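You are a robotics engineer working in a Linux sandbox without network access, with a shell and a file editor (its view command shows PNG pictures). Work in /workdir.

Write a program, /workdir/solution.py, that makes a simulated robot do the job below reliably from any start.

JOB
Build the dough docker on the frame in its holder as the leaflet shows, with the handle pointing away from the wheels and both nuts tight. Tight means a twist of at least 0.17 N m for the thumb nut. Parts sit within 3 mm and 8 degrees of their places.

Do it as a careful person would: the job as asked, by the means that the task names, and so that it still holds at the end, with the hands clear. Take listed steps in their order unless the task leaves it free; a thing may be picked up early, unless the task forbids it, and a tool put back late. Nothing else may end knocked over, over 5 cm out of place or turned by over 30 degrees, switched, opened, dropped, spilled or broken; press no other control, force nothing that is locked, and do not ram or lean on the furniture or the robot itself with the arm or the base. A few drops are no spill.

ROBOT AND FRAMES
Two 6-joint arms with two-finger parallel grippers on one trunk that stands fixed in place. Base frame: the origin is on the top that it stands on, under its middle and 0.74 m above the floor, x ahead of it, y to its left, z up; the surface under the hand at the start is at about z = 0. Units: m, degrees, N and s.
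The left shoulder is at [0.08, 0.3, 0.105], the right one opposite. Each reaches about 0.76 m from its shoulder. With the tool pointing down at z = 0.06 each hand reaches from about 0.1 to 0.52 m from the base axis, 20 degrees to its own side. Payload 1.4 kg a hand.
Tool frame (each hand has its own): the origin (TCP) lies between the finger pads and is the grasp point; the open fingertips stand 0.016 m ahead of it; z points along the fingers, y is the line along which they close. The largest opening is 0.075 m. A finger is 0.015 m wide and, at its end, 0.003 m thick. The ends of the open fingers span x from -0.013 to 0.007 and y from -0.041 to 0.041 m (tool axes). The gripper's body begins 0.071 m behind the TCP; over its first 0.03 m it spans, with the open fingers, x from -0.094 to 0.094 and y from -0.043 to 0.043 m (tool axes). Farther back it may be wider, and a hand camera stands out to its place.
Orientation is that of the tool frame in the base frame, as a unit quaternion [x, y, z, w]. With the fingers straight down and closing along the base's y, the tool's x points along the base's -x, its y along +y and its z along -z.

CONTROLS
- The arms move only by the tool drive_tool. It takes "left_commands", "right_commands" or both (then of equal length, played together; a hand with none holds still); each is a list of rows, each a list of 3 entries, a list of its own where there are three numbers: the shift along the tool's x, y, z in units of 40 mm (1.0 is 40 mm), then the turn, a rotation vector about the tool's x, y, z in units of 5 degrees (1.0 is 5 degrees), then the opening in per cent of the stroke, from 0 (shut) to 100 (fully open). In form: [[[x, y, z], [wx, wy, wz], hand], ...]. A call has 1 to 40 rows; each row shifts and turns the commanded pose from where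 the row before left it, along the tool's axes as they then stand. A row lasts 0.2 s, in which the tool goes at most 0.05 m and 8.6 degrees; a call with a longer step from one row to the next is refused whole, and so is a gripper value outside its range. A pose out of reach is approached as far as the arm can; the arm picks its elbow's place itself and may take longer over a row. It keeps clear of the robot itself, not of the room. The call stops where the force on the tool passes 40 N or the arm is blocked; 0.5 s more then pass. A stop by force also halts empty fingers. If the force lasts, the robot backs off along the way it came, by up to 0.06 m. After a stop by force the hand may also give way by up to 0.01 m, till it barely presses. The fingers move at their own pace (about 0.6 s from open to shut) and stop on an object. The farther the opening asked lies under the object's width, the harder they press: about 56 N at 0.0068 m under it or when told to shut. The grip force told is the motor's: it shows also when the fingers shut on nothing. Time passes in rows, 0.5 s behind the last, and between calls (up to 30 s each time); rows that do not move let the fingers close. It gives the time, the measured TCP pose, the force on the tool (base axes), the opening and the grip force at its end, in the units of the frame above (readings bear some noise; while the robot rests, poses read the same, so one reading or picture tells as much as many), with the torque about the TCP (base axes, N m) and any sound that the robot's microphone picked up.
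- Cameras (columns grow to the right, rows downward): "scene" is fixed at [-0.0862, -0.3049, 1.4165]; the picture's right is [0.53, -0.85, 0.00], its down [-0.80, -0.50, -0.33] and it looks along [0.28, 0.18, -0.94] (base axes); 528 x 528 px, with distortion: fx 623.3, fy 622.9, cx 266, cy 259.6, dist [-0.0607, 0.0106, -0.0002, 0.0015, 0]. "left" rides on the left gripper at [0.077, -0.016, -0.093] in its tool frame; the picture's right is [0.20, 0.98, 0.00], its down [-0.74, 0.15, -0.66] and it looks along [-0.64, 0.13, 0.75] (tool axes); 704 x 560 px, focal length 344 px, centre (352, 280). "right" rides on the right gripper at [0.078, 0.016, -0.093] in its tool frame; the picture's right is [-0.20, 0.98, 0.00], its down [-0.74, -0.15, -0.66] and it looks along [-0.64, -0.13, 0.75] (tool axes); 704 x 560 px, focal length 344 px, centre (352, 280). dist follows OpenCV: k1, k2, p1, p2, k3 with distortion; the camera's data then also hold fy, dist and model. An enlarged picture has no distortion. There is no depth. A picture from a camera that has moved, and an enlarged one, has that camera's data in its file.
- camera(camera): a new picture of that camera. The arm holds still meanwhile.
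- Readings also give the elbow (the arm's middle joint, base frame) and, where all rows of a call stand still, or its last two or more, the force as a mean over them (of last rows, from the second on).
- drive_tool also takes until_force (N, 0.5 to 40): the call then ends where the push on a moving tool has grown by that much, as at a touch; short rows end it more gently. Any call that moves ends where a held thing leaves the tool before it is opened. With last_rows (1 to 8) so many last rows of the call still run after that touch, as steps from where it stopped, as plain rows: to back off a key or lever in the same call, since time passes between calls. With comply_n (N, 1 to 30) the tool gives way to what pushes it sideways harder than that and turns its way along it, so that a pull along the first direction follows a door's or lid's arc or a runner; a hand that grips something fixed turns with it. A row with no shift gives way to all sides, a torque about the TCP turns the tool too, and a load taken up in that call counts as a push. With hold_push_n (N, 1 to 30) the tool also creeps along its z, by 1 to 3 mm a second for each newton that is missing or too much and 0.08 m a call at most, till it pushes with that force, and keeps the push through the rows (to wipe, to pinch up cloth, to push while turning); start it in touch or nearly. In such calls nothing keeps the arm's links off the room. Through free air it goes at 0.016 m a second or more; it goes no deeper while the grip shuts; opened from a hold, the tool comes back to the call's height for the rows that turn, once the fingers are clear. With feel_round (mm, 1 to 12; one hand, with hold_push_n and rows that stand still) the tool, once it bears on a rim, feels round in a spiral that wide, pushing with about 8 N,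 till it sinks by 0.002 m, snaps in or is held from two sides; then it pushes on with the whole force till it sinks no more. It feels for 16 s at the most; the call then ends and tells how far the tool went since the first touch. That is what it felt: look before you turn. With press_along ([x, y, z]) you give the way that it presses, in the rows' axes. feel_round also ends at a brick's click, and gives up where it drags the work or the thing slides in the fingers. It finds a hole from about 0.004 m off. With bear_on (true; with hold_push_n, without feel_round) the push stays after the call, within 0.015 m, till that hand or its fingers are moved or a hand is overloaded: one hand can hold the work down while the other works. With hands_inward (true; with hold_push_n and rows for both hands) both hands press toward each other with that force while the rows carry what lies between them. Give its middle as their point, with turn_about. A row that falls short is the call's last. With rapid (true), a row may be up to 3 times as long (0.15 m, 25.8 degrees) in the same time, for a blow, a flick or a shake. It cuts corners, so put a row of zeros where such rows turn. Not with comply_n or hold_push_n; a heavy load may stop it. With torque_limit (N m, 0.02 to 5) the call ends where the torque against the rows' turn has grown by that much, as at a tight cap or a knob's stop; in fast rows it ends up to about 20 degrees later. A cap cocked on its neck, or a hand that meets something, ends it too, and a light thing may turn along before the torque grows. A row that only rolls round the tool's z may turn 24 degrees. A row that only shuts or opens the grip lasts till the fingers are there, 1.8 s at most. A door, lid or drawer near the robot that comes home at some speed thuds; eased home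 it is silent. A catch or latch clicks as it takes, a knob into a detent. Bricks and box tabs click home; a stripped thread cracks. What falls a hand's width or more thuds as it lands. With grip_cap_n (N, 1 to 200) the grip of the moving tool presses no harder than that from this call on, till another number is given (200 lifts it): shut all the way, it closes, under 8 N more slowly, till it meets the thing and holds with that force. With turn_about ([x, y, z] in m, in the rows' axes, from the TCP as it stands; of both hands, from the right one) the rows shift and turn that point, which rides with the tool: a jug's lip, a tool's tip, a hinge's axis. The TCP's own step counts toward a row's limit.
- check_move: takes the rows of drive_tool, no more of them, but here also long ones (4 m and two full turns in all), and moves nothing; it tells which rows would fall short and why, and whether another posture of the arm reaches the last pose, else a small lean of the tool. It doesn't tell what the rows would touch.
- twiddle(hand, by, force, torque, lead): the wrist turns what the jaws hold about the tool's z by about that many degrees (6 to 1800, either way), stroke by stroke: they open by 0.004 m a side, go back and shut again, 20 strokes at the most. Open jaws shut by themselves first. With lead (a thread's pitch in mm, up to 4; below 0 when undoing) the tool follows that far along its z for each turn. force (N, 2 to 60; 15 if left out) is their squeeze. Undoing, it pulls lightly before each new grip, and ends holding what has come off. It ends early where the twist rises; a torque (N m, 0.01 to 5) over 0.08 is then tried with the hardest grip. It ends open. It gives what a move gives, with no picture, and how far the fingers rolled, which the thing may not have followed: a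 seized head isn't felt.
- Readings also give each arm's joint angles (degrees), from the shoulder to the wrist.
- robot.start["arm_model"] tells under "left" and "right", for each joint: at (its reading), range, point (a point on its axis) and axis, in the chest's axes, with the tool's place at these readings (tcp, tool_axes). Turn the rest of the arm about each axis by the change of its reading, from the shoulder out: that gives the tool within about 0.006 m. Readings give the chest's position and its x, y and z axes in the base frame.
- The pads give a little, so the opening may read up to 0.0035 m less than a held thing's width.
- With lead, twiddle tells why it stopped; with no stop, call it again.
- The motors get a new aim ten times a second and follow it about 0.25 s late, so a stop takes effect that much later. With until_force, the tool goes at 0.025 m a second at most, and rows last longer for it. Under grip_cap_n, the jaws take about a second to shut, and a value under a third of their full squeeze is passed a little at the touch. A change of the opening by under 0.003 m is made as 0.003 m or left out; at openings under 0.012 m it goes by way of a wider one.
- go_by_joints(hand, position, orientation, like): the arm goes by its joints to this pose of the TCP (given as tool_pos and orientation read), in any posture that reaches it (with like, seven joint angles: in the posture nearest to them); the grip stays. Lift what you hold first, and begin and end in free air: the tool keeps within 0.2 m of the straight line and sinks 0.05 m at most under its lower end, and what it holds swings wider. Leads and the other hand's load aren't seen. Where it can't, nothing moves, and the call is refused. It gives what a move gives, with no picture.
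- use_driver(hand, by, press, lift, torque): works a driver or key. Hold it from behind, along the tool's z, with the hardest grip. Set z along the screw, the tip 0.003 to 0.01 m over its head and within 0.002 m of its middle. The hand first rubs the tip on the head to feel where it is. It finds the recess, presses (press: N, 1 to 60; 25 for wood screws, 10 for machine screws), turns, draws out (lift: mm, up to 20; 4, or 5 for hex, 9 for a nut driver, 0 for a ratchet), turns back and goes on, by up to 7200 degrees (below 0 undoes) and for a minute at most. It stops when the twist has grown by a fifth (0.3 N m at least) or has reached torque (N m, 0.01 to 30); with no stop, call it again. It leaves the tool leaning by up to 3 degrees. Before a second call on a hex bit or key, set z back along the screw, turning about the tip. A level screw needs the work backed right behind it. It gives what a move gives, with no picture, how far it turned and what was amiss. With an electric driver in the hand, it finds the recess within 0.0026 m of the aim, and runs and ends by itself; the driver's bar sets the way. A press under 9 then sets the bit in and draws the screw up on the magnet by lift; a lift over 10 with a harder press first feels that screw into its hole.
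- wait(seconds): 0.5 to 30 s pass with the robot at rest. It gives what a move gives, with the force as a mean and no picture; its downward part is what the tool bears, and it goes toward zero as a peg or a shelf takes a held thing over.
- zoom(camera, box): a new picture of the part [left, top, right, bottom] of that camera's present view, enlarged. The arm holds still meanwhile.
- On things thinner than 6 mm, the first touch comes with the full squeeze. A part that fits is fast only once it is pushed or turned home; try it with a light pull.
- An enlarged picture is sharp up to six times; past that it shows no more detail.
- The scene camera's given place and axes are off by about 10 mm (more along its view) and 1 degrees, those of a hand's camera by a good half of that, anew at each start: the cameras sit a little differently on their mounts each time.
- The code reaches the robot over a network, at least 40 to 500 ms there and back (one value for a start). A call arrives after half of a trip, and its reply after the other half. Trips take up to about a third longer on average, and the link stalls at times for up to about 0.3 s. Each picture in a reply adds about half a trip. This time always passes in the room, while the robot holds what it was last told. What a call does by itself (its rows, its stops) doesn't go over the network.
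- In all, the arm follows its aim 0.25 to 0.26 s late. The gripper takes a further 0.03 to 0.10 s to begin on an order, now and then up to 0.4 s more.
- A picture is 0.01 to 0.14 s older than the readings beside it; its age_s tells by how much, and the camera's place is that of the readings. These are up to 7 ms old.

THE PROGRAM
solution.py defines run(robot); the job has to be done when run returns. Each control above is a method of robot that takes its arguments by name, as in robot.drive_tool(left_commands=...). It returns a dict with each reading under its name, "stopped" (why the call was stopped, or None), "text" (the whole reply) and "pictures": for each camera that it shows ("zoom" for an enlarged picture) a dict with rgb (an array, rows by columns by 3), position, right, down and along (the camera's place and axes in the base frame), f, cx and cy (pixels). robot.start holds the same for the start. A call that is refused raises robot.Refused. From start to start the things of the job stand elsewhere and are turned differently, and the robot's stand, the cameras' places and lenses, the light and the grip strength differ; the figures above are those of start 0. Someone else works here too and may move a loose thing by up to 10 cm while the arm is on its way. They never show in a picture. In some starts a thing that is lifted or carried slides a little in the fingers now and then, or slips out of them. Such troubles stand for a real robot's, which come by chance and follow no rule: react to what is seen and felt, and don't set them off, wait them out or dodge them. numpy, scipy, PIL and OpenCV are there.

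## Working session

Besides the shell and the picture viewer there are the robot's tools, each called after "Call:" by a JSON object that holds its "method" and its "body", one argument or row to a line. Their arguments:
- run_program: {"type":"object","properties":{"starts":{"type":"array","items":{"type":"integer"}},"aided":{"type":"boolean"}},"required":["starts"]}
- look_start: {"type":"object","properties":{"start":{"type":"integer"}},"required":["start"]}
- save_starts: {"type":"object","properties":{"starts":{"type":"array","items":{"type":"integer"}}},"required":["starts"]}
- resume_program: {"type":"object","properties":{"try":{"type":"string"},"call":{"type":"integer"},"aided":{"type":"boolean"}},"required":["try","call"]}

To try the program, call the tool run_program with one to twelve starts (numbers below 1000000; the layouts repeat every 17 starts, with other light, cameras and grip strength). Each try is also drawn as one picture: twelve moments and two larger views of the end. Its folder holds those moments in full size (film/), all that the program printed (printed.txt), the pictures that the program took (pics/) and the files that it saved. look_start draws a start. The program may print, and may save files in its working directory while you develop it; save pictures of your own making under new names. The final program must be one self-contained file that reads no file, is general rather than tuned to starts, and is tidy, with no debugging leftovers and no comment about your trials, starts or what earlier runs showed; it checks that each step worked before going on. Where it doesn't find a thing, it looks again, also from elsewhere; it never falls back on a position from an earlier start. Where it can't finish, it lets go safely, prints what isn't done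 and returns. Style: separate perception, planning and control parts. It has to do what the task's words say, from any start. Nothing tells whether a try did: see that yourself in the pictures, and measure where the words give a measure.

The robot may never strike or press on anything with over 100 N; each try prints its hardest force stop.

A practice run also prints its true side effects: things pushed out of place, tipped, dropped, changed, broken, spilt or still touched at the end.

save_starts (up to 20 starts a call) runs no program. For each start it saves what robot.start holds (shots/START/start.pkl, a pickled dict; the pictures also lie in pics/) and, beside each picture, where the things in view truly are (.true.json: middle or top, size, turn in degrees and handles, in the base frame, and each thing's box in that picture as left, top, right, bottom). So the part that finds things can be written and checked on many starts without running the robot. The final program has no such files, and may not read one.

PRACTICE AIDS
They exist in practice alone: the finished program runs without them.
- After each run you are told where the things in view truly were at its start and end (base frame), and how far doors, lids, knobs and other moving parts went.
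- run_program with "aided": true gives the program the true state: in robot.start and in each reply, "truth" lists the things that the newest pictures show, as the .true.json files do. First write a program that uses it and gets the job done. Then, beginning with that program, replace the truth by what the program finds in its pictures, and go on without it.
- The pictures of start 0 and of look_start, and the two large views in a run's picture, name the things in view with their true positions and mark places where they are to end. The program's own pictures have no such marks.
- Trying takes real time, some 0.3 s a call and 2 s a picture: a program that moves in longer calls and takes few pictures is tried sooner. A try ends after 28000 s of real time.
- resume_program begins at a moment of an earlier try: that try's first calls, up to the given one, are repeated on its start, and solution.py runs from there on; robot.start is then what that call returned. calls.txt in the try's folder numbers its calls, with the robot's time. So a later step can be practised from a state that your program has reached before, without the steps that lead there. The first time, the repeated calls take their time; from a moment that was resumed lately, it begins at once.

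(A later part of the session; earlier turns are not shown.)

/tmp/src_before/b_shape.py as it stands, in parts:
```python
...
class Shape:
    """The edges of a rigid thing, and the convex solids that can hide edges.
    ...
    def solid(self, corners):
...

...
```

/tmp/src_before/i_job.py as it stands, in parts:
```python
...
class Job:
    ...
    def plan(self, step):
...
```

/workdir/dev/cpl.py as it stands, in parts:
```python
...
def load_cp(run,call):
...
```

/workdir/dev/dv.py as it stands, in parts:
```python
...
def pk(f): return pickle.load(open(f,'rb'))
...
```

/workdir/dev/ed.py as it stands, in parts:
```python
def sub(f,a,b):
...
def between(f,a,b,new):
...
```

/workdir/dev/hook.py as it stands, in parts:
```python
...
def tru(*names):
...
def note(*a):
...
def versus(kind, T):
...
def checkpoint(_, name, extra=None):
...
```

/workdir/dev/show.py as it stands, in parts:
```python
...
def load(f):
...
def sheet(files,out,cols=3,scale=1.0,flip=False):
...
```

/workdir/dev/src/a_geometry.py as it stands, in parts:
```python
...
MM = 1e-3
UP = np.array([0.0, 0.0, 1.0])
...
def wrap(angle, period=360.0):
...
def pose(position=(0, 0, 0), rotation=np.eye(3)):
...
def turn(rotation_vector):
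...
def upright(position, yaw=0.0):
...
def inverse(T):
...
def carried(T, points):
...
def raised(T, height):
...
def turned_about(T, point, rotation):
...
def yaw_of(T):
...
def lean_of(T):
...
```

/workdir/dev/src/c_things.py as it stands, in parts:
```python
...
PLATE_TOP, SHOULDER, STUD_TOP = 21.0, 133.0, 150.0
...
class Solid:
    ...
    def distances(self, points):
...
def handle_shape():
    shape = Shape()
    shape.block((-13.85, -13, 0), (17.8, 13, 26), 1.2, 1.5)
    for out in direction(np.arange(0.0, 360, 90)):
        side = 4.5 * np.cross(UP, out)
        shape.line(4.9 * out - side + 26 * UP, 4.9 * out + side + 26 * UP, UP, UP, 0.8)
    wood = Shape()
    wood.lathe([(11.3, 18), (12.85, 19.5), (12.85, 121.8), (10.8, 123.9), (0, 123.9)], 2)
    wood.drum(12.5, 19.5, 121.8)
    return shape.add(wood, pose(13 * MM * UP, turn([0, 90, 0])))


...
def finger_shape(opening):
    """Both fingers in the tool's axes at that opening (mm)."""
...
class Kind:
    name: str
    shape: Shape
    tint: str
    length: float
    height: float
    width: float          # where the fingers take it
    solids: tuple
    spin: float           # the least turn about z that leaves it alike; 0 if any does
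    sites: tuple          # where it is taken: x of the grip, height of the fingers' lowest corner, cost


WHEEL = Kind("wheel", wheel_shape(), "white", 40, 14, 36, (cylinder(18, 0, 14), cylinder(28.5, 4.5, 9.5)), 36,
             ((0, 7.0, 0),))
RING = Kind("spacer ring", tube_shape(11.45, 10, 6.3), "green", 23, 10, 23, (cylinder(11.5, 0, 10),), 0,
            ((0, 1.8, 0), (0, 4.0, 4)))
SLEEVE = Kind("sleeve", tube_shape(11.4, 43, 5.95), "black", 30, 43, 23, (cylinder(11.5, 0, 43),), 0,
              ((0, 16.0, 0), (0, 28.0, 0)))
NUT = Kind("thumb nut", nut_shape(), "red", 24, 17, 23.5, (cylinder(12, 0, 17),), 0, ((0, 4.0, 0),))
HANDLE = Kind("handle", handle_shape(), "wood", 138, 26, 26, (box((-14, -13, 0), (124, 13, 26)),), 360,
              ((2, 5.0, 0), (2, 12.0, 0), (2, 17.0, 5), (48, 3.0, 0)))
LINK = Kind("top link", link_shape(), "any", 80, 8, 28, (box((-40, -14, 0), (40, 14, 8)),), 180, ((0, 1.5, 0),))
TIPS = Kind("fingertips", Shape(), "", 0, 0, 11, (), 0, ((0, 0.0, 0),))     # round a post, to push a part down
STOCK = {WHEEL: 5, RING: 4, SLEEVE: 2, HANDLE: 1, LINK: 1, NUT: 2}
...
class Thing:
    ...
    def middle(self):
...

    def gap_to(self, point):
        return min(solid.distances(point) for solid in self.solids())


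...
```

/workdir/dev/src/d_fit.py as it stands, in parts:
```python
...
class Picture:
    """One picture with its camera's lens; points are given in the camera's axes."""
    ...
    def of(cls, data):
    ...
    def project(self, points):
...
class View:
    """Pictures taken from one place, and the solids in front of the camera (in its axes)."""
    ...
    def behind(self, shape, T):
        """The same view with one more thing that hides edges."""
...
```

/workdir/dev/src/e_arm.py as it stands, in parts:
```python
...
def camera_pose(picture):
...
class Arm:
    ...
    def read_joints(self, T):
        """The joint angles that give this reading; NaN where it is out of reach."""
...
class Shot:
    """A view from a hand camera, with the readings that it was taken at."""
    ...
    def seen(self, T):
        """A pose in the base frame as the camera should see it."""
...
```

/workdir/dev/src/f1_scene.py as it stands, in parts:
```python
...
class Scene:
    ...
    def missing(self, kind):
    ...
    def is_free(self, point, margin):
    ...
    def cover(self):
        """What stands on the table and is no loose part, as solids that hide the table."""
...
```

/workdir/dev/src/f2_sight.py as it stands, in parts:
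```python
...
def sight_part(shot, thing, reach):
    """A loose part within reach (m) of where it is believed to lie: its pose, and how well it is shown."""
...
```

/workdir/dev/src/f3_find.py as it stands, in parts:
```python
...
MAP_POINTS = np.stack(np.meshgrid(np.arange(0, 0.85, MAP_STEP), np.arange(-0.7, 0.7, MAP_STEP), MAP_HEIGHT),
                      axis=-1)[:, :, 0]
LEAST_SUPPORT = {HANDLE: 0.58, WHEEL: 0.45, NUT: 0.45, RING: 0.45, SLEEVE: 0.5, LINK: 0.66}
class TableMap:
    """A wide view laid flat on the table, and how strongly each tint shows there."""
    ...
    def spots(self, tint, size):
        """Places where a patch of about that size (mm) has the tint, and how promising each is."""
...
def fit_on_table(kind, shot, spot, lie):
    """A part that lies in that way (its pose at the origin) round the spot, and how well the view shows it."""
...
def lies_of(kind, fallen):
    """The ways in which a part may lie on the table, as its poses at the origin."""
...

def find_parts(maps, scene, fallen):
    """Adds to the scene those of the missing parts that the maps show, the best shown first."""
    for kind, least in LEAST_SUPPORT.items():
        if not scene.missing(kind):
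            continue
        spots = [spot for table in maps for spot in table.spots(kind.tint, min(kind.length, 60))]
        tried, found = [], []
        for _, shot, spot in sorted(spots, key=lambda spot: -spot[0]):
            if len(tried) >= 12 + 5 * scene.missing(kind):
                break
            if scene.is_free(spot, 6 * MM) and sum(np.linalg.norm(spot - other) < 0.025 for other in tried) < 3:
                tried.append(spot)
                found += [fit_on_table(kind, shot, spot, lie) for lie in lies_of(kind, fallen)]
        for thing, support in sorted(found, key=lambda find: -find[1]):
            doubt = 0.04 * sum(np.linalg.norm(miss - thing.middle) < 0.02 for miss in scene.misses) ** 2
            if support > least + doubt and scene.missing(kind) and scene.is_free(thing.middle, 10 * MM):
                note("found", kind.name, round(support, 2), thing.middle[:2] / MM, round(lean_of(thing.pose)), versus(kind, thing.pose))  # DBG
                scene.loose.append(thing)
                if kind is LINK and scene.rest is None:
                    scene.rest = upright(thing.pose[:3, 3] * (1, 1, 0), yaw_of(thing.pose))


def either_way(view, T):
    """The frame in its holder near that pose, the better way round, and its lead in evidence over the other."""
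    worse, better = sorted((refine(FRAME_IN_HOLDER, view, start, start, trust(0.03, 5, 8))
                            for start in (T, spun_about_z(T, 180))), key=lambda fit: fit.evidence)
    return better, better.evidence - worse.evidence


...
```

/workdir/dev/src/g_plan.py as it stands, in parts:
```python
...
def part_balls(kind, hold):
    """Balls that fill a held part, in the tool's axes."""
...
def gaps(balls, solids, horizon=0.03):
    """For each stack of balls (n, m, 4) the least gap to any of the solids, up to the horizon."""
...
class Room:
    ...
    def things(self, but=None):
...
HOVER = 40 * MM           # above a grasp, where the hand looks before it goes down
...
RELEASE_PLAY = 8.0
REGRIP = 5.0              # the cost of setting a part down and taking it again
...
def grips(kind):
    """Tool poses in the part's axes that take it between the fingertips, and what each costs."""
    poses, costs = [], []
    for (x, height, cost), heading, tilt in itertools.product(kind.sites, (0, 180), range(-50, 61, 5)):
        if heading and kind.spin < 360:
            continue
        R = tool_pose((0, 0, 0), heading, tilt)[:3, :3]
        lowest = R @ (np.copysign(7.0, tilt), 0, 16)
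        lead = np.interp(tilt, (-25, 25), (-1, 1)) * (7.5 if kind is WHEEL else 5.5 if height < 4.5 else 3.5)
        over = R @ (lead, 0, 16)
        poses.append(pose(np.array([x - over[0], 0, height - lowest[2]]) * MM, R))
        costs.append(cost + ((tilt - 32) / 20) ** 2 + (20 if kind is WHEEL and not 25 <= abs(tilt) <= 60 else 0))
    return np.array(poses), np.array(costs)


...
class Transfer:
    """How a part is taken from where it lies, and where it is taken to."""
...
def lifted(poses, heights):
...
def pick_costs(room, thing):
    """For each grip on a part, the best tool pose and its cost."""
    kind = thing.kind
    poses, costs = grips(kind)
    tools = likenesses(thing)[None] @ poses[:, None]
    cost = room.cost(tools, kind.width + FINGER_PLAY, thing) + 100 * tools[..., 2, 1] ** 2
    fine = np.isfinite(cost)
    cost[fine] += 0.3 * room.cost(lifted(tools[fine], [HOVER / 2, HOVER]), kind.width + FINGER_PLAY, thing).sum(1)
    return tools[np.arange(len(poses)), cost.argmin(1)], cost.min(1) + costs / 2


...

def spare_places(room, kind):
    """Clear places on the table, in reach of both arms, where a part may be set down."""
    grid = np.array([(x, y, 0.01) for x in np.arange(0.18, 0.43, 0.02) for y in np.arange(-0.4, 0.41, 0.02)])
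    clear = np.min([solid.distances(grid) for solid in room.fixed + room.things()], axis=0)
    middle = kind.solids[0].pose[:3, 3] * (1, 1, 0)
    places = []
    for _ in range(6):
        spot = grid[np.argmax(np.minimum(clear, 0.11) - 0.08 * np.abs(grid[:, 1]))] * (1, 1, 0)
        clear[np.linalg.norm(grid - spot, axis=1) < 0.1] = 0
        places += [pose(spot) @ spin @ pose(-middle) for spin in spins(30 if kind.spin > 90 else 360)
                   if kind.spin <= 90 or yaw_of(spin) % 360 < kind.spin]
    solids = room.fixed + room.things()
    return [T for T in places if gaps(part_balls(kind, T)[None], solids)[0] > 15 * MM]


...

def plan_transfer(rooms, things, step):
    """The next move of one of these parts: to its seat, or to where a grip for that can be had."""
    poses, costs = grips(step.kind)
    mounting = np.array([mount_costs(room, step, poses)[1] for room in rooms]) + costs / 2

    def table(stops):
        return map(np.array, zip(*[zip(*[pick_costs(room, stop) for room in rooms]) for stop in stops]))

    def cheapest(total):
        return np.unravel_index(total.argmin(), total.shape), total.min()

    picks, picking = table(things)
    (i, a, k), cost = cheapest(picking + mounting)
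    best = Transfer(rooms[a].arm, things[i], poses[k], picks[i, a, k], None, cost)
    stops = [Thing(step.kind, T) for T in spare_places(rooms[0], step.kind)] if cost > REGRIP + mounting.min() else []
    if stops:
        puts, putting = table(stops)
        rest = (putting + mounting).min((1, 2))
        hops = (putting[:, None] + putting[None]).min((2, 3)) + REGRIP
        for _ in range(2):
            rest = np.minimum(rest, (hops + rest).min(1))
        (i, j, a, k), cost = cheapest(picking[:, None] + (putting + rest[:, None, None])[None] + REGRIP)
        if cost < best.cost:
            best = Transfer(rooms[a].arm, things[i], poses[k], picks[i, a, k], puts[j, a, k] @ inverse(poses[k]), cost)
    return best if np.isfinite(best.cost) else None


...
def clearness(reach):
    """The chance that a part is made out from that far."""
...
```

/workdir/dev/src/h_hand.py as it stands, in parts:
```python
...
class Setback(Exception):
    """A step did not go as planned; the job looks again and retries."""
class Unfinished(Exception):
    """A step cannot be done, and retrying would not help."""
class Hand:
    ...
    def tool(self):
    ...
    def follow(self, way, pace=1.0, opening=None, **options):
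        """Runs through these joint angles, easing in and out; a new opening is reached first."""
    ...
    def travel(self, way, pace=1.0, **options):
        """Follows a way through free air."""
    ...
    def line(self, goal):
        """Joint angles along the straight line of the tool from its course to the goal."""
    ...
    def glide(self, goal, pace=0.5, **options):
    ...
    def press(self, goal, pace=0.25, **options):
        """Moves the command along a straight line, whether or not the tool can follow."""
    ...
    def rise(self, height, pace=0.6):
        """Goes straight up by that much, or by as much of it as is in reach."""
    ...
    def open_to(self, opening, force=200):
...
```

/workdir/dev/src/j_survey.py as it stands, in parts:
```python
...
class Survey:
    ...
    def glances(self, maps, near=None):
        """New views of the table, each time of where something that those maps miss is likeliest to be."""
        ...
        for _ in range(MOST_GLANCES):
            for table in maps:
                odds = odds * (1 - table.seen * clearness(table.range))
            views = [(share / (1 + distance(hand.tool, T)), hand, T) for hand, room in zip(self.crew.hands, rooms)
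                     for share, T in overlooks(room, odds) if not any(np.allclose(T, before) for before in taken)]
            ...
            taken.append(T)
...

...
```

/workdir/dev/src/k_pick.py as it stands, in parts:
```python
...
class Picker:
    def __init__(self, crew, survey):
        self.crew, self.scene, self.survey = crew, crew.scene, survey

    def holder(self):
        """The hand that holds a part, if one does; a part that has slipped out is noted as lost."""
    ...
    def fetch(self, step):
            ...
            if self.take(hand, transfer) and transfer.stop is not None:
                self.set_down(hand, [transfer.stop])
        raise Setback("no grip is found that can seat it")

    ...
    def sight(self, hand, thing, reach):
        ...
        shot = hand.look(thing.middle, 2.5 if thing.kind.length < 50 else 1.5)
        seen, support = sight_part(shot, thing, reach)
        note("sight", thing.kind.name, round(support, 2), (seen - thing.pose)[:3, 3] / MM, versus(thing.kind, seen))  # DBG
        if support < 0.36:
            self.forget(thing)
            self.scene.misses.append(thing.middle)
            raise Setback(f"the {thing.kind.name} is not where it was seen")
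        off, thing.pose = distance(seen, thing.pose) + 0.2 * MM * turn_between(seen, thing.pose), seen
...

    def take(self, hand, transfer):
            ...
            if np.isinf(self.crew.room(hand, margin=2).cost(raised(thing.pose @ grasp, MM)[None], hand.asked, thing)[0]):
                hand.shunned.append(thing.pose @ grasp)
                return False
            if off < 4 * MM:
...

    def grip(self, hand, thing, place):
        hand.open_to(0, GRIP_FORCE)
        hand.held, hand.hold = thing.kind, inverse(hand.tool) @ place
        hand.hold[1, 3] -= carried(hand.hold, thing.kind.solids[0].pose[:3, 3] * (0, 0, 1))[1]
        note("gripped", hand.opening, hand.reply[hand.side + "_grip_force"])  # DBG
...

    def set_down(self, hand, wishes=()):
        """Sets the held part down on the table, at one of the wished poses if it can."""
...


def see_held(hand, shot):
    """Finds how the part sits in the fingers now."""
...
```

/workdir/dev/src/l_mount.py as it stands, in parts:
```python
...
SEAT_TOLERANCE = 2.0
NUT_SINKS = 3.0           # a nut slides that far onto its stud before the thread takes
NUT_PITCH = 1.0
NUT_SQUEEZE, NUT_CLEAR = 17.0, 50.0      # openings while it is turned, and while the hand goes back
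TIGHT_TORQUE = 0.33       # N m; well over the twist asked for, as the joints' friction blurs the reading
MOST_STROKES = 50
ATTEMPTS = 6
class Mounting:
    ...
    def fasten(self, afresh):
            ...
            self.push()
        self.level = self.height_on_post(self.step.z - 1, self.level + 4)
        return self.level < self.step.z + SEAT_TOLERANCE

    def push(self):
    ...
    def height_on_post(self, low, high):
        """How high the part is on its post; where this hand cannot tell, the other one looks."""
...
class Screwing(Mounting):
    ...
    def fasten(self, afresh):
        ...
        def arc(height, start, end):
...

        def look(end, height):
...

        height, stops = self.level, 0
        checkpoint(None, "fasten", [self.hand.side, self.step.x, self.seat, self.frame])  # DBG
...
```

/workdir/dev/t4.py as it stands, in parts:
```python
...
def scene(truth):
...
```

View /workdir/runs/022_start7/film.png

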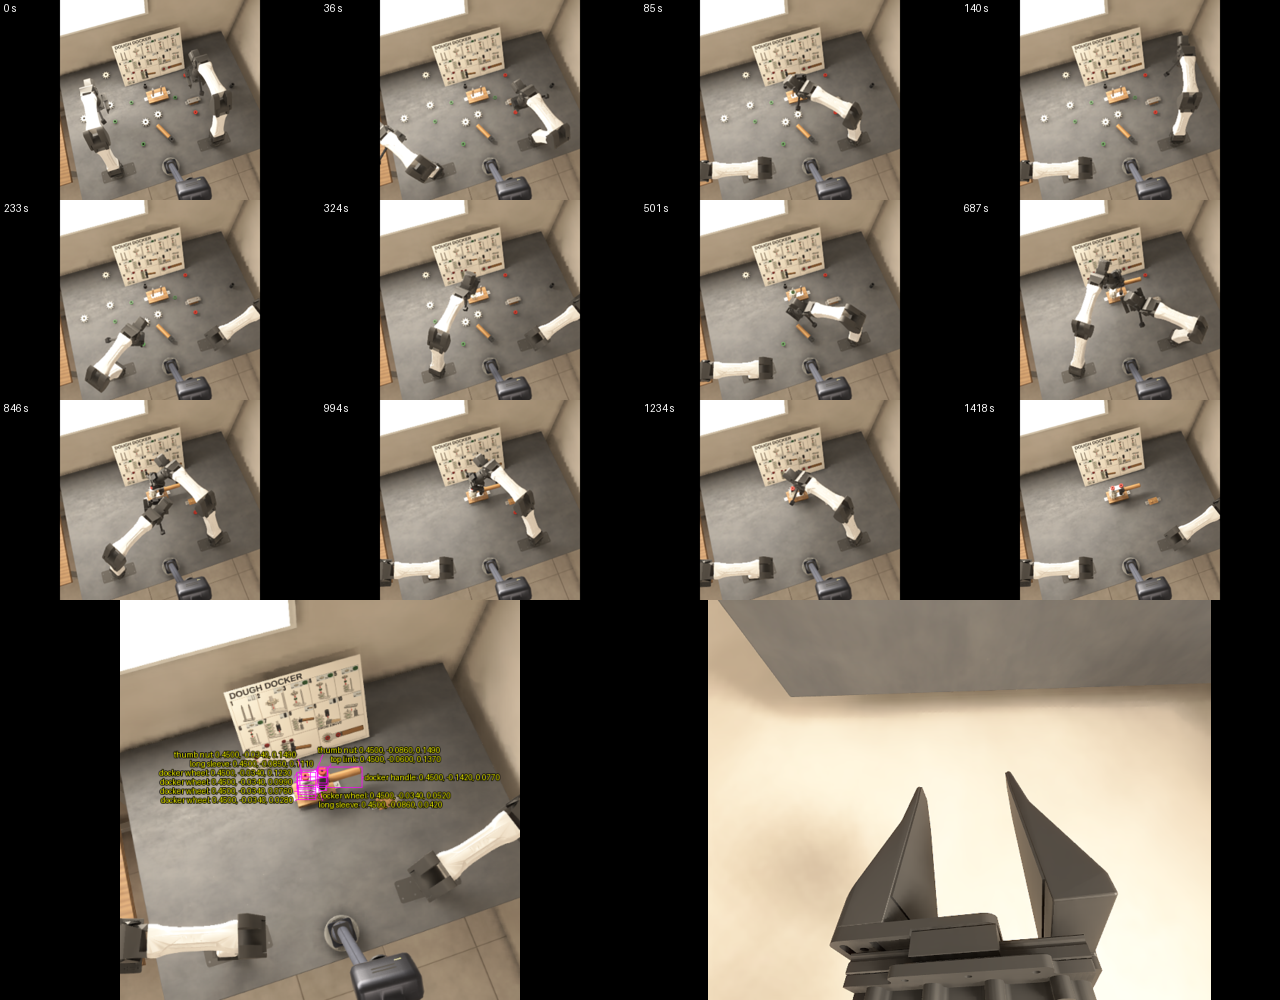

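```bash
cd /workdir/dev; export OMP_NUM_THREADS=1; grep -n "found\|calib\|errors\|holder" /workdir/runs/020_start7/log.txt | head -24 | cut -c1-150; cat > t39.py <<'E'
from cpl import *
job=load_cp('020_start7',186); scene=job.crew.scene; arms={h.side:h.arm for h in job.crew.hands}
target=np.array([.443,.425,.007]); ims=[]
for f in sorted(glob.glob('/workdir/runs/020_start7/dbg/*glance.pkl')):
    d=pk(f); sh=Shape(); sh.solids=d['blind']; view=View([Picture(cv2.imdecode(p[0],1),p[1],p[2]) for p in d['pics']],sh)
    shot=Shot(arms[d['side']],d['joints'],view); m=TableMap(shot,scene.cover())
    k=np.unravel_index(np.linalg.norm(MAP_POINTS-target,axis=-1).argmin(),m.seen.shape)
    if not m.seen[k]: continue
    sp=sorted(m.spots('white',40),key=lambda s:-s[0]); rank=[i for i,s in enumerate(sp) if np.linalg.norm(s[2]-target)<.03]
    th,sup=fit_on_table(WHEEL,shot,sp[rank[0]][2] if rank else target+.005*UP,np.eye(4))
    print(f[-16:],'range %.2f'%m.range[k],'tint %.2f'%m.tints['white'][k[0]-3:k[0]+4,k[1]-3:k[1]+4].mean(),'rank',rank,len(sp),'support %.2f'%sup,th.middle[:2]*1e3)
    u=view.pictures[0].project(carried(inverse(shot.camera),target)).astype(int); im=view.pictures[0].rgb[:,:,::-1].copy(); cv2.circle(im,tuple(map(int,u)),45,(0,0,255),2); ims.append((f,im))
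sheet(ims[:6],'/tmp/a.png',3,.6)
E
python t39.py
```

```text
3:  50    39 holder 0.73 463 
4:  56    50 calib left 0.78 790 205
5:  60    52 calib left 0.77 798 274
6:  64    55 calib left 0.54 353 101
7:  68    60 calib left 0.65 420 151
8:  72    63 calib left 0.58 353 90
9:  72    63 errors [-0.   0.   0.2  0.   2.  -1.5 -0.  -0.  -0.5 -0.2 -0.  -0. ] [453.  -60.2 -90. ]
10:  78    74 calib right 0.79 843 245
11:  82    76 calib right 0.76 831 259
12:  86    80 calib right 0.72 464 170
13:  90    84 calib right 0.68 447 170
14:  94    88 calib right 0.58 399 83
15:  94    88 errors [-0.   0.1 -0.1 -3.5 -1.3  4.   0.   0.4 -1.   0.1 -0.1  0. ] [452.1 -61.1 -90.2]
16:  94    88 found handle 0.76 [201.9 -27.1] 0 est-true [ 1.9  4.9 -0. ] yaw 0.7 true tilt 0 est 0.0
17:  94    88 found wheel 0.68 [688.7 225.6] 0 est-true [-7.3  1.6  0. ] yaw 0.0 true tilt 0 est 0.0
18:  94    88 found wheel 0.58 [305.2  59.8] 0 est-true [ 2.2 -2.2  0. ] yaw 0.1 true tilt 0 est 0.0
19:  94    88 found wheel 0.56 [476.5 248.9] 0 est-true [-1.5  0.9  0. ] yaw 0.3 true tilt 0 est 0.0
20:  94    88 found wheel 0.55 [328.6 -29.1] 0 est-true [ 2.6 -3.1  0. ] yaw 0.5 true tilt 0 est 0.0
21:  94    88 found thumb nut 0.78 [ 527.4 -283.8] 0 est-true [-1.6 -1.8 -0.5] yaw 0.0 true tilt 0 est 0.0
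22:  94    88 found thumb nut 0.76 [ 265.8 -255.1] 0 est-true [-0.2 -0.1 -0.5] yaw 0.0 true tilt 0 est 0.0
23:  94    88 found spacer ring 0.71 [179.2 123. ] 0 est-true [2.2 8.  0. ] yaw -0.0 true tilt 0 est 0.0
24:  94    88 found spacer ring 0.69 [369.5 246.4] 0 est-true [4.5 3.4 0. ] yaw -0.0 true tilt 0 est 0.0
25:  94    88 found spacer ring 0.67 [ 403.7 -166.6] 0 est-true [ 1.7 -0.6  0. ] yaw 0.0 true tilt 0 est 0.0
26:  94    88 found spacer ring 0.66 [451.8 115.9] 0 est-true [-3.2  2.9  0. ] yaw -0.0 true tilt 0 est 0.0
/0186_glance.pkl range 0.33 tint 0.29 rank [0] 3 support 0.55 [437.  426.6]
```

View /tmp/a.png

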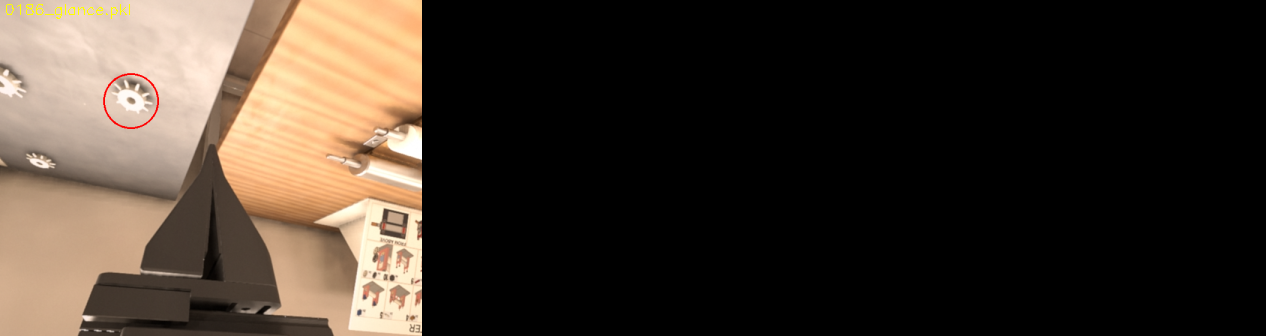

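```bash
cd /workdir/dev; export OMP_NUM_THREADS=1; ls /workdir/runs/020_start7/pics | head -50 | grep png | tr '\n' ' '; cat > t40.py <<'E'
from cpl import *
job=load_cp('020_start7',186); scene=job.crew.scene; arms={h.side:h.arm for h in job.crew.hands}
target=np.array([.443,.425,.007]); ims=[]
for f in sorted(glob.glob('/workdir/runs/020_start7/pics/*_left.png'))[:10]:
    j=json.load(open(f[:-3]+'json')); j['rgb']=cv2.imread(f)[:,:,::-1].copy(); arm=arms['left']
    view=View([Picture.of(j)]).behind(finger_shape(0),inverse(arm.camera_in_tool))
    shot=Shot(arm,arm.read_joints(camera_pose(j)@inverse(arm.read_mount)),view); m=TableMap(shot,scene.cover())
    k=np.unravel_index(np.linalg.norm(MAP_POINTS-target,axis=-1).argmin(),m.seen.shape)
    if not m.seen[k]: continue
    sp=sorted(m.spots('white',40),key=lambda s:-s[0]); rank=[i for i,s in enumerate(sp) if np.linalg.norm(s[2]-target)<.03]
    th,sup=fit_on_table(WHEEL,shot,sp[rank[0]][2] if rank else target+.005*UP,np.eye(4))
    print(f[-16:],'range %.2f'%m.range[k],'tint %.2f'%m.tints['white'][k[0]-3:k[0]+4,k[1]-3:k[1]+4].mean(),'rank',rank,len(sp),'support %.2f'%sup,th.middle[:2]*1e3)
    u=view.pictures[0].project(carried(inverse(shot.camera),target)).astype(int); im=view.pictures[0].rgb[:,:,::-1].copy(); cv2.circle(im,tuple(map(int,u)),45,(0,0,255),2); ims.append((f,im))
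sheet(ims[:4],'/tmp/a.png',2,.7)
E
python t40.py
```

```text
000_left.png 000_right.png 000_scene.png 002_zoom.png 003_left.png 005_zoom.png 006_left.png 008_zoom.png 009_right.png 012_zoom.png 013_right.png 014_left.png 017_left.png 021_left.png 024_left.png 028_left.png 031_left.png 035_left.png 036_right.png 039_right.png 042_right.png 046_right.png 049_right.png 053_right.png 056_right.png ics/000_left.png range 0.28 tint 0.35 rank [3] 6 support 0.54 [442.8 425.2]
ics/003_left.png range 0.28 tint 0.35 rank [3] 6 support 0.54 [442.9 425. ]
ics/006_left.png range 0.28 tint 0.19 rank [1] 3 support 0.51 [442.9 425.1]
ics/014_left.png range 0.28 tint 0.25 rank [1] 3 support 0.52 [442.9 425. ]
ics/017_left.png range 0.28 tint 0.17 rank [6] 9 support 0.51 [443.2 426.5]
ics/021_left.png range 0.35 tint 0.39 rank [1] 4 support 0.52 [443.6 426.5]
ics/035_left.png range 0.37 tint 0.34 rank [1] 5 support 0.53 [435.7 427.7]
```

View /tmp/a.png

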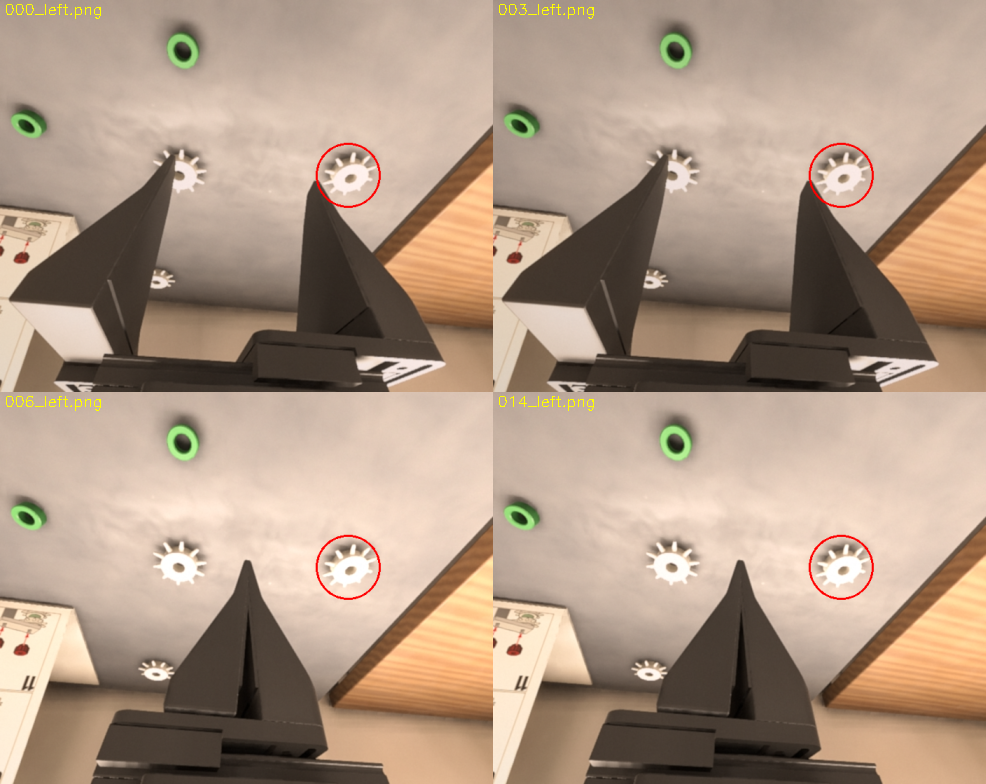

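```bash
cd /workdir/dev; export OMP_NUM_THREADS=1; cat > /tmp/e3.py <<'E'
import sys; sys.path.insert(0,'/workdir/dev')
from ed import *
# ---- finding: more rounds
between('f3_find.py','def find_parts(','def either_way','''def candidates(maps, scene, kind):
    """Spots that may be a part of that kind and are not yet accounted for, the most promising first."""
    tried = []
    for _, shot, spot in sorted((spot for table in maps for spot in table.spots(kind.tint, min(kind.length, 60))),
                                key=lambda spot: -spot[0]):
        if scene.is_free(spot, 6 * MM) and sum(np.linalg.norm(spot - other) < 0.025 for other in tried) < 3:
            tried.append(spot)
            yield shot, spot


def find_parts(maps, scene, fallen):
    """Adds to the scene those of the missing parts that the maps show, the best shown first."""
    spots = {kind: candidates(maps, scene, kind) for kind in STOCK}
    for _, (kind, least) in itertools.product(range(3), LEAST_SUPPORT.items()):
        batch = itertools.islice(spots[kind], 12 + 5 * scene.missing(kind) if scene.missing(kind) else 0)
        found = [fit_on_table(kind, shot, spot, lie) for shot, spot in batch for lie in lies_of(kind, fallen)]
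        for thing, support in sorted(found, key=lambda find: -find[1]):
            doubt = 0.04 * sum(np.linalg.norm(miss - thing.middle) < 0.02 for miss in scene.misses) ** 2
            if support > least + doubt and scene.missing(kind) and scene.is_free(thing.middle, 10 * MM):
                note("found", kind.name, round(support, 2), thing.middle[:2] / MM, round(lean_of(thing.pose)), versus(kind, thing.pose))  # DBG
                scene.loose.append(thing)
                if kind is LINK and scene.rest is None:
                    scene.rest = upright(thing.pose[:3, 3] * (1, 1, 0), yaw_of(thing.pose))


''')
sub('j_survey.py','''            for table in maps:
                odds = odds * (1 - table.seen * clearness(table.range))
''','''            odds = odds * np.maximum(np.prod([1 - table.seen * clearness(table.range) for table in maps], axis=0), 0.06)
''')
# ---- twins
sub('c_things.py','''        shape.line(4.9 * out - side + 26 * UP, 4.9 * out + side + 26 * UP, UP, UP, 0.8)
''','''        for face, height in ((-UP, 0), (UP, 26)):
            shape.line(4.9 * out - side + height * UP, 4.9 * out + side + height * UP, face, face, 0.8)
''')
sub('c_things.py','''    def gap_to(self''','''    def twin(self):
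        """The handle on its next side, or the nut the other way up: it fills the same room and looks much the same."""
        about = self.pose[:3, 0] * {HANDLE: 90, NUT: 180}[self.kind]
        return Thing(self.kind, turned_about(self.pose, self.middle, turn(about)))

    def gap_to(self''')
sub('c_things.py','''lowest corner, cost
''','''lowest corner, roll about x, cost
''')
sub('c_things.py','((0, 7.0, 0),))','((0, 7.0, 0, 0),))')
sub('c_things.py','((0, 1.8, 0), (0, 4.0, 4)))','((0, 1.8, 0, 0), (0, 4.0, 0, 4)))')
sub('c_things.py','((0, 16.0, 0), (0, 28.0, 0)))','((0, 16.0, 0, 0), (0, 28.0, 0, 0)))')
sub('c_things.py','0, ((0, 4.0, 0),))','0, ((0, 4.0, 0, 0),))')
sub('c_things.py','((2, 5.0, 0), (2, 12.0, 0), (2, 17.0, 5), (48, 3.0, 0)))','((2, 5.0, 0, 0), (2, 12.0, 0, 0), (2, 17.0, 0, 5), (48, 3.0, 0, 0), (48, 8.0, 15, 20), (48, 8.0, -15, 20)))')
sub('c_things.py','((0, 1.5, 0),))','((0, 1.5, 0, 0),))')
sub('c_things.py','((0, 0.0, 0),))','((0, 0.0, 0, 0),))')
sub('g_plan.py','for (x, height, cost), heading','for (x, height, roll, cost), heading')
sub('g_plan.py','''        poses.append(pose(np.array([x - over[0], 0, height - lowest[2]]) * MM, R))
''','''        level = pose(np.array([x - over[0], 0, height - lowest[2]]) * MM, R)
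        poses.append(turned_about(level, UP * kind.height / 2 * MM, turn([roll, 0, 0])))
''')
sub('g_plan.py','''thing) + 100 * tools[..., 2, 1] ** 2''','''thing) + 100 * (tools[..., 2, 1] - poses[:, None, 2, 1]) ** 2''')
between('g_plan.py','def spare_places(','def plan_transfer','''def spare_places(room, kind, attitude=np.eye(3), period=360):
    """Poses of a part in that attitude, turned every 30 degrees of the period, at clear places in reach of both arms."""
    solids = room.fixed + room.things()
    grid = np.array([(x, y, 0.01) for x in np.arange(0.18, 0.43, 0.02) for y in np.arange(-0.4, 0.41, 0.02)])
    clear = np.min([solid.distances(grid) for solid in solids], axis=0)
    lowest = np.min(kind.shape.creases[:, 0] @ attitude[2])
    lie = pose(-attitude @ kind.solids[0].pose[:3, 3] * (1, 1, 0) - lowest * UP, attitude)
    places = []
    for _ in range(6):
        spot = grid[np.argmax(np.minimum(clear, 0.11) - 0.08 * np.abs(grid[:, 1]))] * (1, 1, 0)
        clear[np.linalg.norm(grid - spot, axis=1) < 0.1] = 0
        places += [upright(spot, yaw) @ lie for yaw in range(0, period, 30)]
    return np.array([T for T in places if gaps(part_balls(kind, T)[None], solids)[0] > 15 * MM]).reshape(-1, 4, 4)


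def resting_places(room, kind, grip, attitude=np.eye(3)):
    """Poses at which a part that is held by that grip can be set down in that attitude, the handiest first."""
    places = spare_places(room, kind, attitude)
    cost = room.cost(lifted(places @ grip, [2 * MM])[:, 0], kind.width + RELEASE_PLAY)
    return places[np.argsort(cost)[:np.isfinite(cost).sum()]]


def plan_turn_over(rooms, thing):
    """A move that sets a handle or a nut down so far turned that it tips onto its next side."""
    kind, plans = thing.kind, []
    poses = grips(kind)[0]
    for room, sense in itertools.product(rooms, (-1, 1)):
        picks, picking = pick_costs(room, thing.twin())
        puts = spare_places(room, kind, turn(sense * np.array([66, 0, 0] if kind is HANDLE else [0, 85, 0])))[:, None] @ poses
        cost = room.cost(puts, kind.width) + picking
        if np.isfinite(cost).any():
            i, k = np.unravel_index(cost.argmin(), cost.shape)
            grip = inverse(thing.pose) @ picks[k]
            plans.append(Transfer(room.arm, thing, grip, picks[k], puts[i, k] @ inverse(grip), cost[i, k]))
    return min(plans, key=lambda plan: plan.cost, default=None)


''')
sub('g_plan.py','''    stops = [Thing(step.kind, T) for T in spare_places(rooms[0], step.kind)] if cost > REGRIP + mounting.min() else []
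    if stops:
''','''    stops = [Thing(step.kind, T) for T in spare_places(rooms[0], step.kind, period=step.kind.spin if step.kind.spin > 90 else 1)]
    if stops and cost > REGRIP + mounting.min():
''')
sub('g_plan.py','''    return best if np.isfinite(best.cost) else None
''','''    if np.isfinite(best.cost):
        return best
    return plan_turn_over(rooms, things[0]) if step.kind in (HANDLE, NUT) and lean_of(things[0].pose) > 45 else None
''')
between('k_pick.py','    def set_down(','def see_held','''    def set_down(self, hand, wish=None):
        """Sets the held part down: at the wished pose if it can, else upright, else as it lay."""
        kind, grip, room = hand.held, inverse(hand.hold), self.crew.room(hand, margin=1)
        places = [*resting_places(room, kind, grip)[:15], *resting_places(room, kind, grip, (self.picked @ hand.hold)[:3, :3])[:15]]
        if wish is not None and np.isfinite(room.cost(raised(wish @ grip, 3 * MM)[None], kind.width)[0]):
            places.insert(0, wish)
        for place in places:
            way = self.crew.way(hand, raised(place @ grip, HOVER), [place @ grip])
            if way is not None:
                hand.travel(way)
                see_held(hand, hand.look(hand.tool[:3, 3], 3 if kind.length < 50 else 1.7))
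                hand.glide(raised(place @ inverse(hand.hold), 6 * MM))
                hand.press(raised(place @ inverse(hand.hold), -MM), 0.15)
                hand.open_to(kind.width + RELEASE_PLAY)
                hand.held = None
                if lean_of(place) < 5:
                    self.scene.loose.append(Thing(kind, place))
                else:
                    self.scene.lost_near = place[:3, 3]
                    hand.press(hand.tool @ pose(-20 * MM * UP))
                hand.rise(HOVER)
                return
        raise Setback(f"there is no place to set the {kind.name} down")


''')
sub('k_pick.py','self.set_down(hand, [transfer.stop])','self.set_down(hand, transfer.stop)')
sub('k_pick.py','''crew, crew.scene, survey
''','''crew, crew.scene, survey
        self.picked = np.eye(4)      # the tool's pose at the last grip
''')
sub('k_pick.py','''        hand.held, hand.hold = thing.kind, inverse(hand.tool) @ place
''','''        hand.held, hand.hold, self.picked = thing.kind, inverse(hand.tool) @ place, hand.tool
''')
sub('k_pick.py','''        seen, support = sight_part(shot, thing, reach)
''','''        seen, support = sight_part(shot, thing, reach)
        if thing.kind in (HANDLE, NUT) and reach > 0.01:
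            other = sight_part(shot, Thing(thing.kind, seen).twin(), reach)
            note("twin", round(other[1], 2))  # DBG
            seen, support = other if other[1] > support + 0.04 else (seen, support)
''')
sub('k_pick.py','''                hand.shunned.append(thing.pose @ grasp)
                return False''','''                hand.shunned.append(thing.pose @ grasp)
                return False''')
# ---- seat check: look twice
sub('l_mount.py','''        self.level = self.height_on_post(self.step.z - 1, self.level + 4)
        return self.level < self.step.z + SEAT_TOLERANCE
''','''        for _ in range(2):      # at the first look it may still be sliding
            self.level = self.height_on_post(self.step.z - 1, self.level + 4)
            if self.level < self.step.z + SEAT_TOLERANCE:
                return True
        return False
''')
# ---- nuts
sub('l_mount.py','NUT_SQUEEZE, NUT_CLEAR = 17.0, 50.0      # openings while it is turned, and while the hand goes back','NUT_CLEAR = 50.0          # the opening while the hand goes back')
sub('l_mount.py','''TIGHT_TORQUE = 0.33       # N m; well over the twist asked for, as the joints' friction blurs the reading
MOST_STROKES = 50''','''TIGHT_TORQUE = 0.25       # N m; well over the twist asked for, and under that at which the pads slip
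SHORT_STROKE = 35.0       # degrees, once the nut has begun to resist
MOST_TURNS = 11''')
between('l_mount.py','        height, stops = self.level, 0',None,'''        height, total, stops = self.level, 0, []
        checkpoint(None, "fasten", [self.hand.side, self.step.x, self.seat, self.frame])  # DBG
        while total < MOST_TURNS * 360:
            push = 2.0 if height > STUD_TOP - NUT_SINKS - 0.6 else 0.3
            pace, squeeze = (0.9, 6.5) if height > self.step.z + 0.9 else (0.5, 10)
            end = min(span, SHORT_STROKE) if any(stops[-3:]) else span
            stopped = hand.follow(arc(height - push, 0, end), pace, NUT.width - squeeze, grip_cap_n=200, torque_limit=TIGHT_TORQUE)
            turned = np.clip(wrap(yaw_of(self.frame @ self.seat) - yaw_of(hand.tool @ hand.hold) - 90) + 90, 0, span)
            note("STROKE", len(stops), round(turned), "of", end, hand.opening, hand.reply[hand.side + "_grip_force"], hand.strain / MM, hand.reply[hand.side + "_wrist_torque"], stopped, tru("nut", "frame"))  # DBG
            height, total = max(self.step.z, height - NUT_PITCH * turned / 360), total + max(turned, 30)
            stops.append(bool(stopped) and "torque" in stopped)
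            hand.open_to(NUT_CLEAR)
            if sum(stops[-3:]) >= 2 and turned < SHORT_STROKE and height < self.step.z + 1.5:
                return True
            if turned > span - 5 and len(stops) % 6 == 1:
                height = look(1, height)
            hand.follow(arc(height, turned, 0))
            height = look(0, height)
        raise Unfinished("the thumb nut does not come tight")


''')
E
python /tmp/e3.py; grep -n "76[0-2] \|^75[3-9]" /workdir/runs/022_start7/calls.txt | cut -c1-200 | head; tail -c 600 /workdir/runs/022_start7/calls.txt
```

```text
753:753 1090.8 s drive_tool
754:754 1091.8 s drive_tool
755:755 1092.0 s zoom
756:756 1097.0 s drive_tool
757:757 1097.2 s zoom
758:758 1100.0 s drive_tool
759:759 1101.1 s drive_tool
760:760 1102.0 s drive_tool
761:761 1102.1 s zoom
762:762 1108.7 s drive_tool
 drive_tool
868 1348.9 s drive_tool
869 1353.0 s drive_tool
870 1353.2 s zoom
871 1362.8 s drive_tool
872 1363.9 s drive_tool
873 1368.0 s drive_tool
874 1368.2 s zoom
875 1376.6 s drive_tool
876 1377.8 s drive_tool
877 1378.0 s zoom
878 1383.0 s drive_tool
879 1383.2 s zoom
880 1390.9 s drive_tool
881 1392.0 s drive_tool
882 1394.2 s drive_tool
883 1394.3 s zoom
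884 1399.5 s drive_tool
885 1400.5 s drive_tool
886 1401.4 s drive_tool
887 1401.6 s check_move
888 1406.5 s drive_tool
889 1406.7 s check_move
890 1411.6 s drive_tool
891 1411.8 s zoom
892 1412.8 s check_move
893 1417.7 s drive_tool
```

```bash
cd /workdir/dev && export OMP_NUM_THREADS=1 && python build.py final && python lint.py; wc -l src/*.py /workdir/solution.py; ls /workdir/runs | tail -30
```

```text
2392 lines
longest line 139
   113 src/a_geometry.py
   118 src/b_shape.py
   208 src/c_things.py
   189 src/d_fit.py
   221 src/e_arm.py
    60 src/f1_scene.py
    71 src/f2_sight.py
   175 src/f3_find.py
   414 src/g_plan.py
   177 src/h_hand.py
    49 src/i_crew.py
   124 src/j_survey.py
   156 src/k_pick.py
   299 src/l_mount.py
    53 src/m_job.py
  2392 /workdir/solution.py
  4819 total
007_start7
007_start9
008_start0
008_start2
008_start7
008_start9
009_start0
009_start9
010_start0
011_start0
012_start0
013_start0
013_start9
014_start0
015_start0
016_start0
016_start11
016_start15
016_start7
017_start0
017_start15
017_start7
018_start0
018_start11
018_start7
019_start0
020_start0
020_start7
021_start7
022_start7
```

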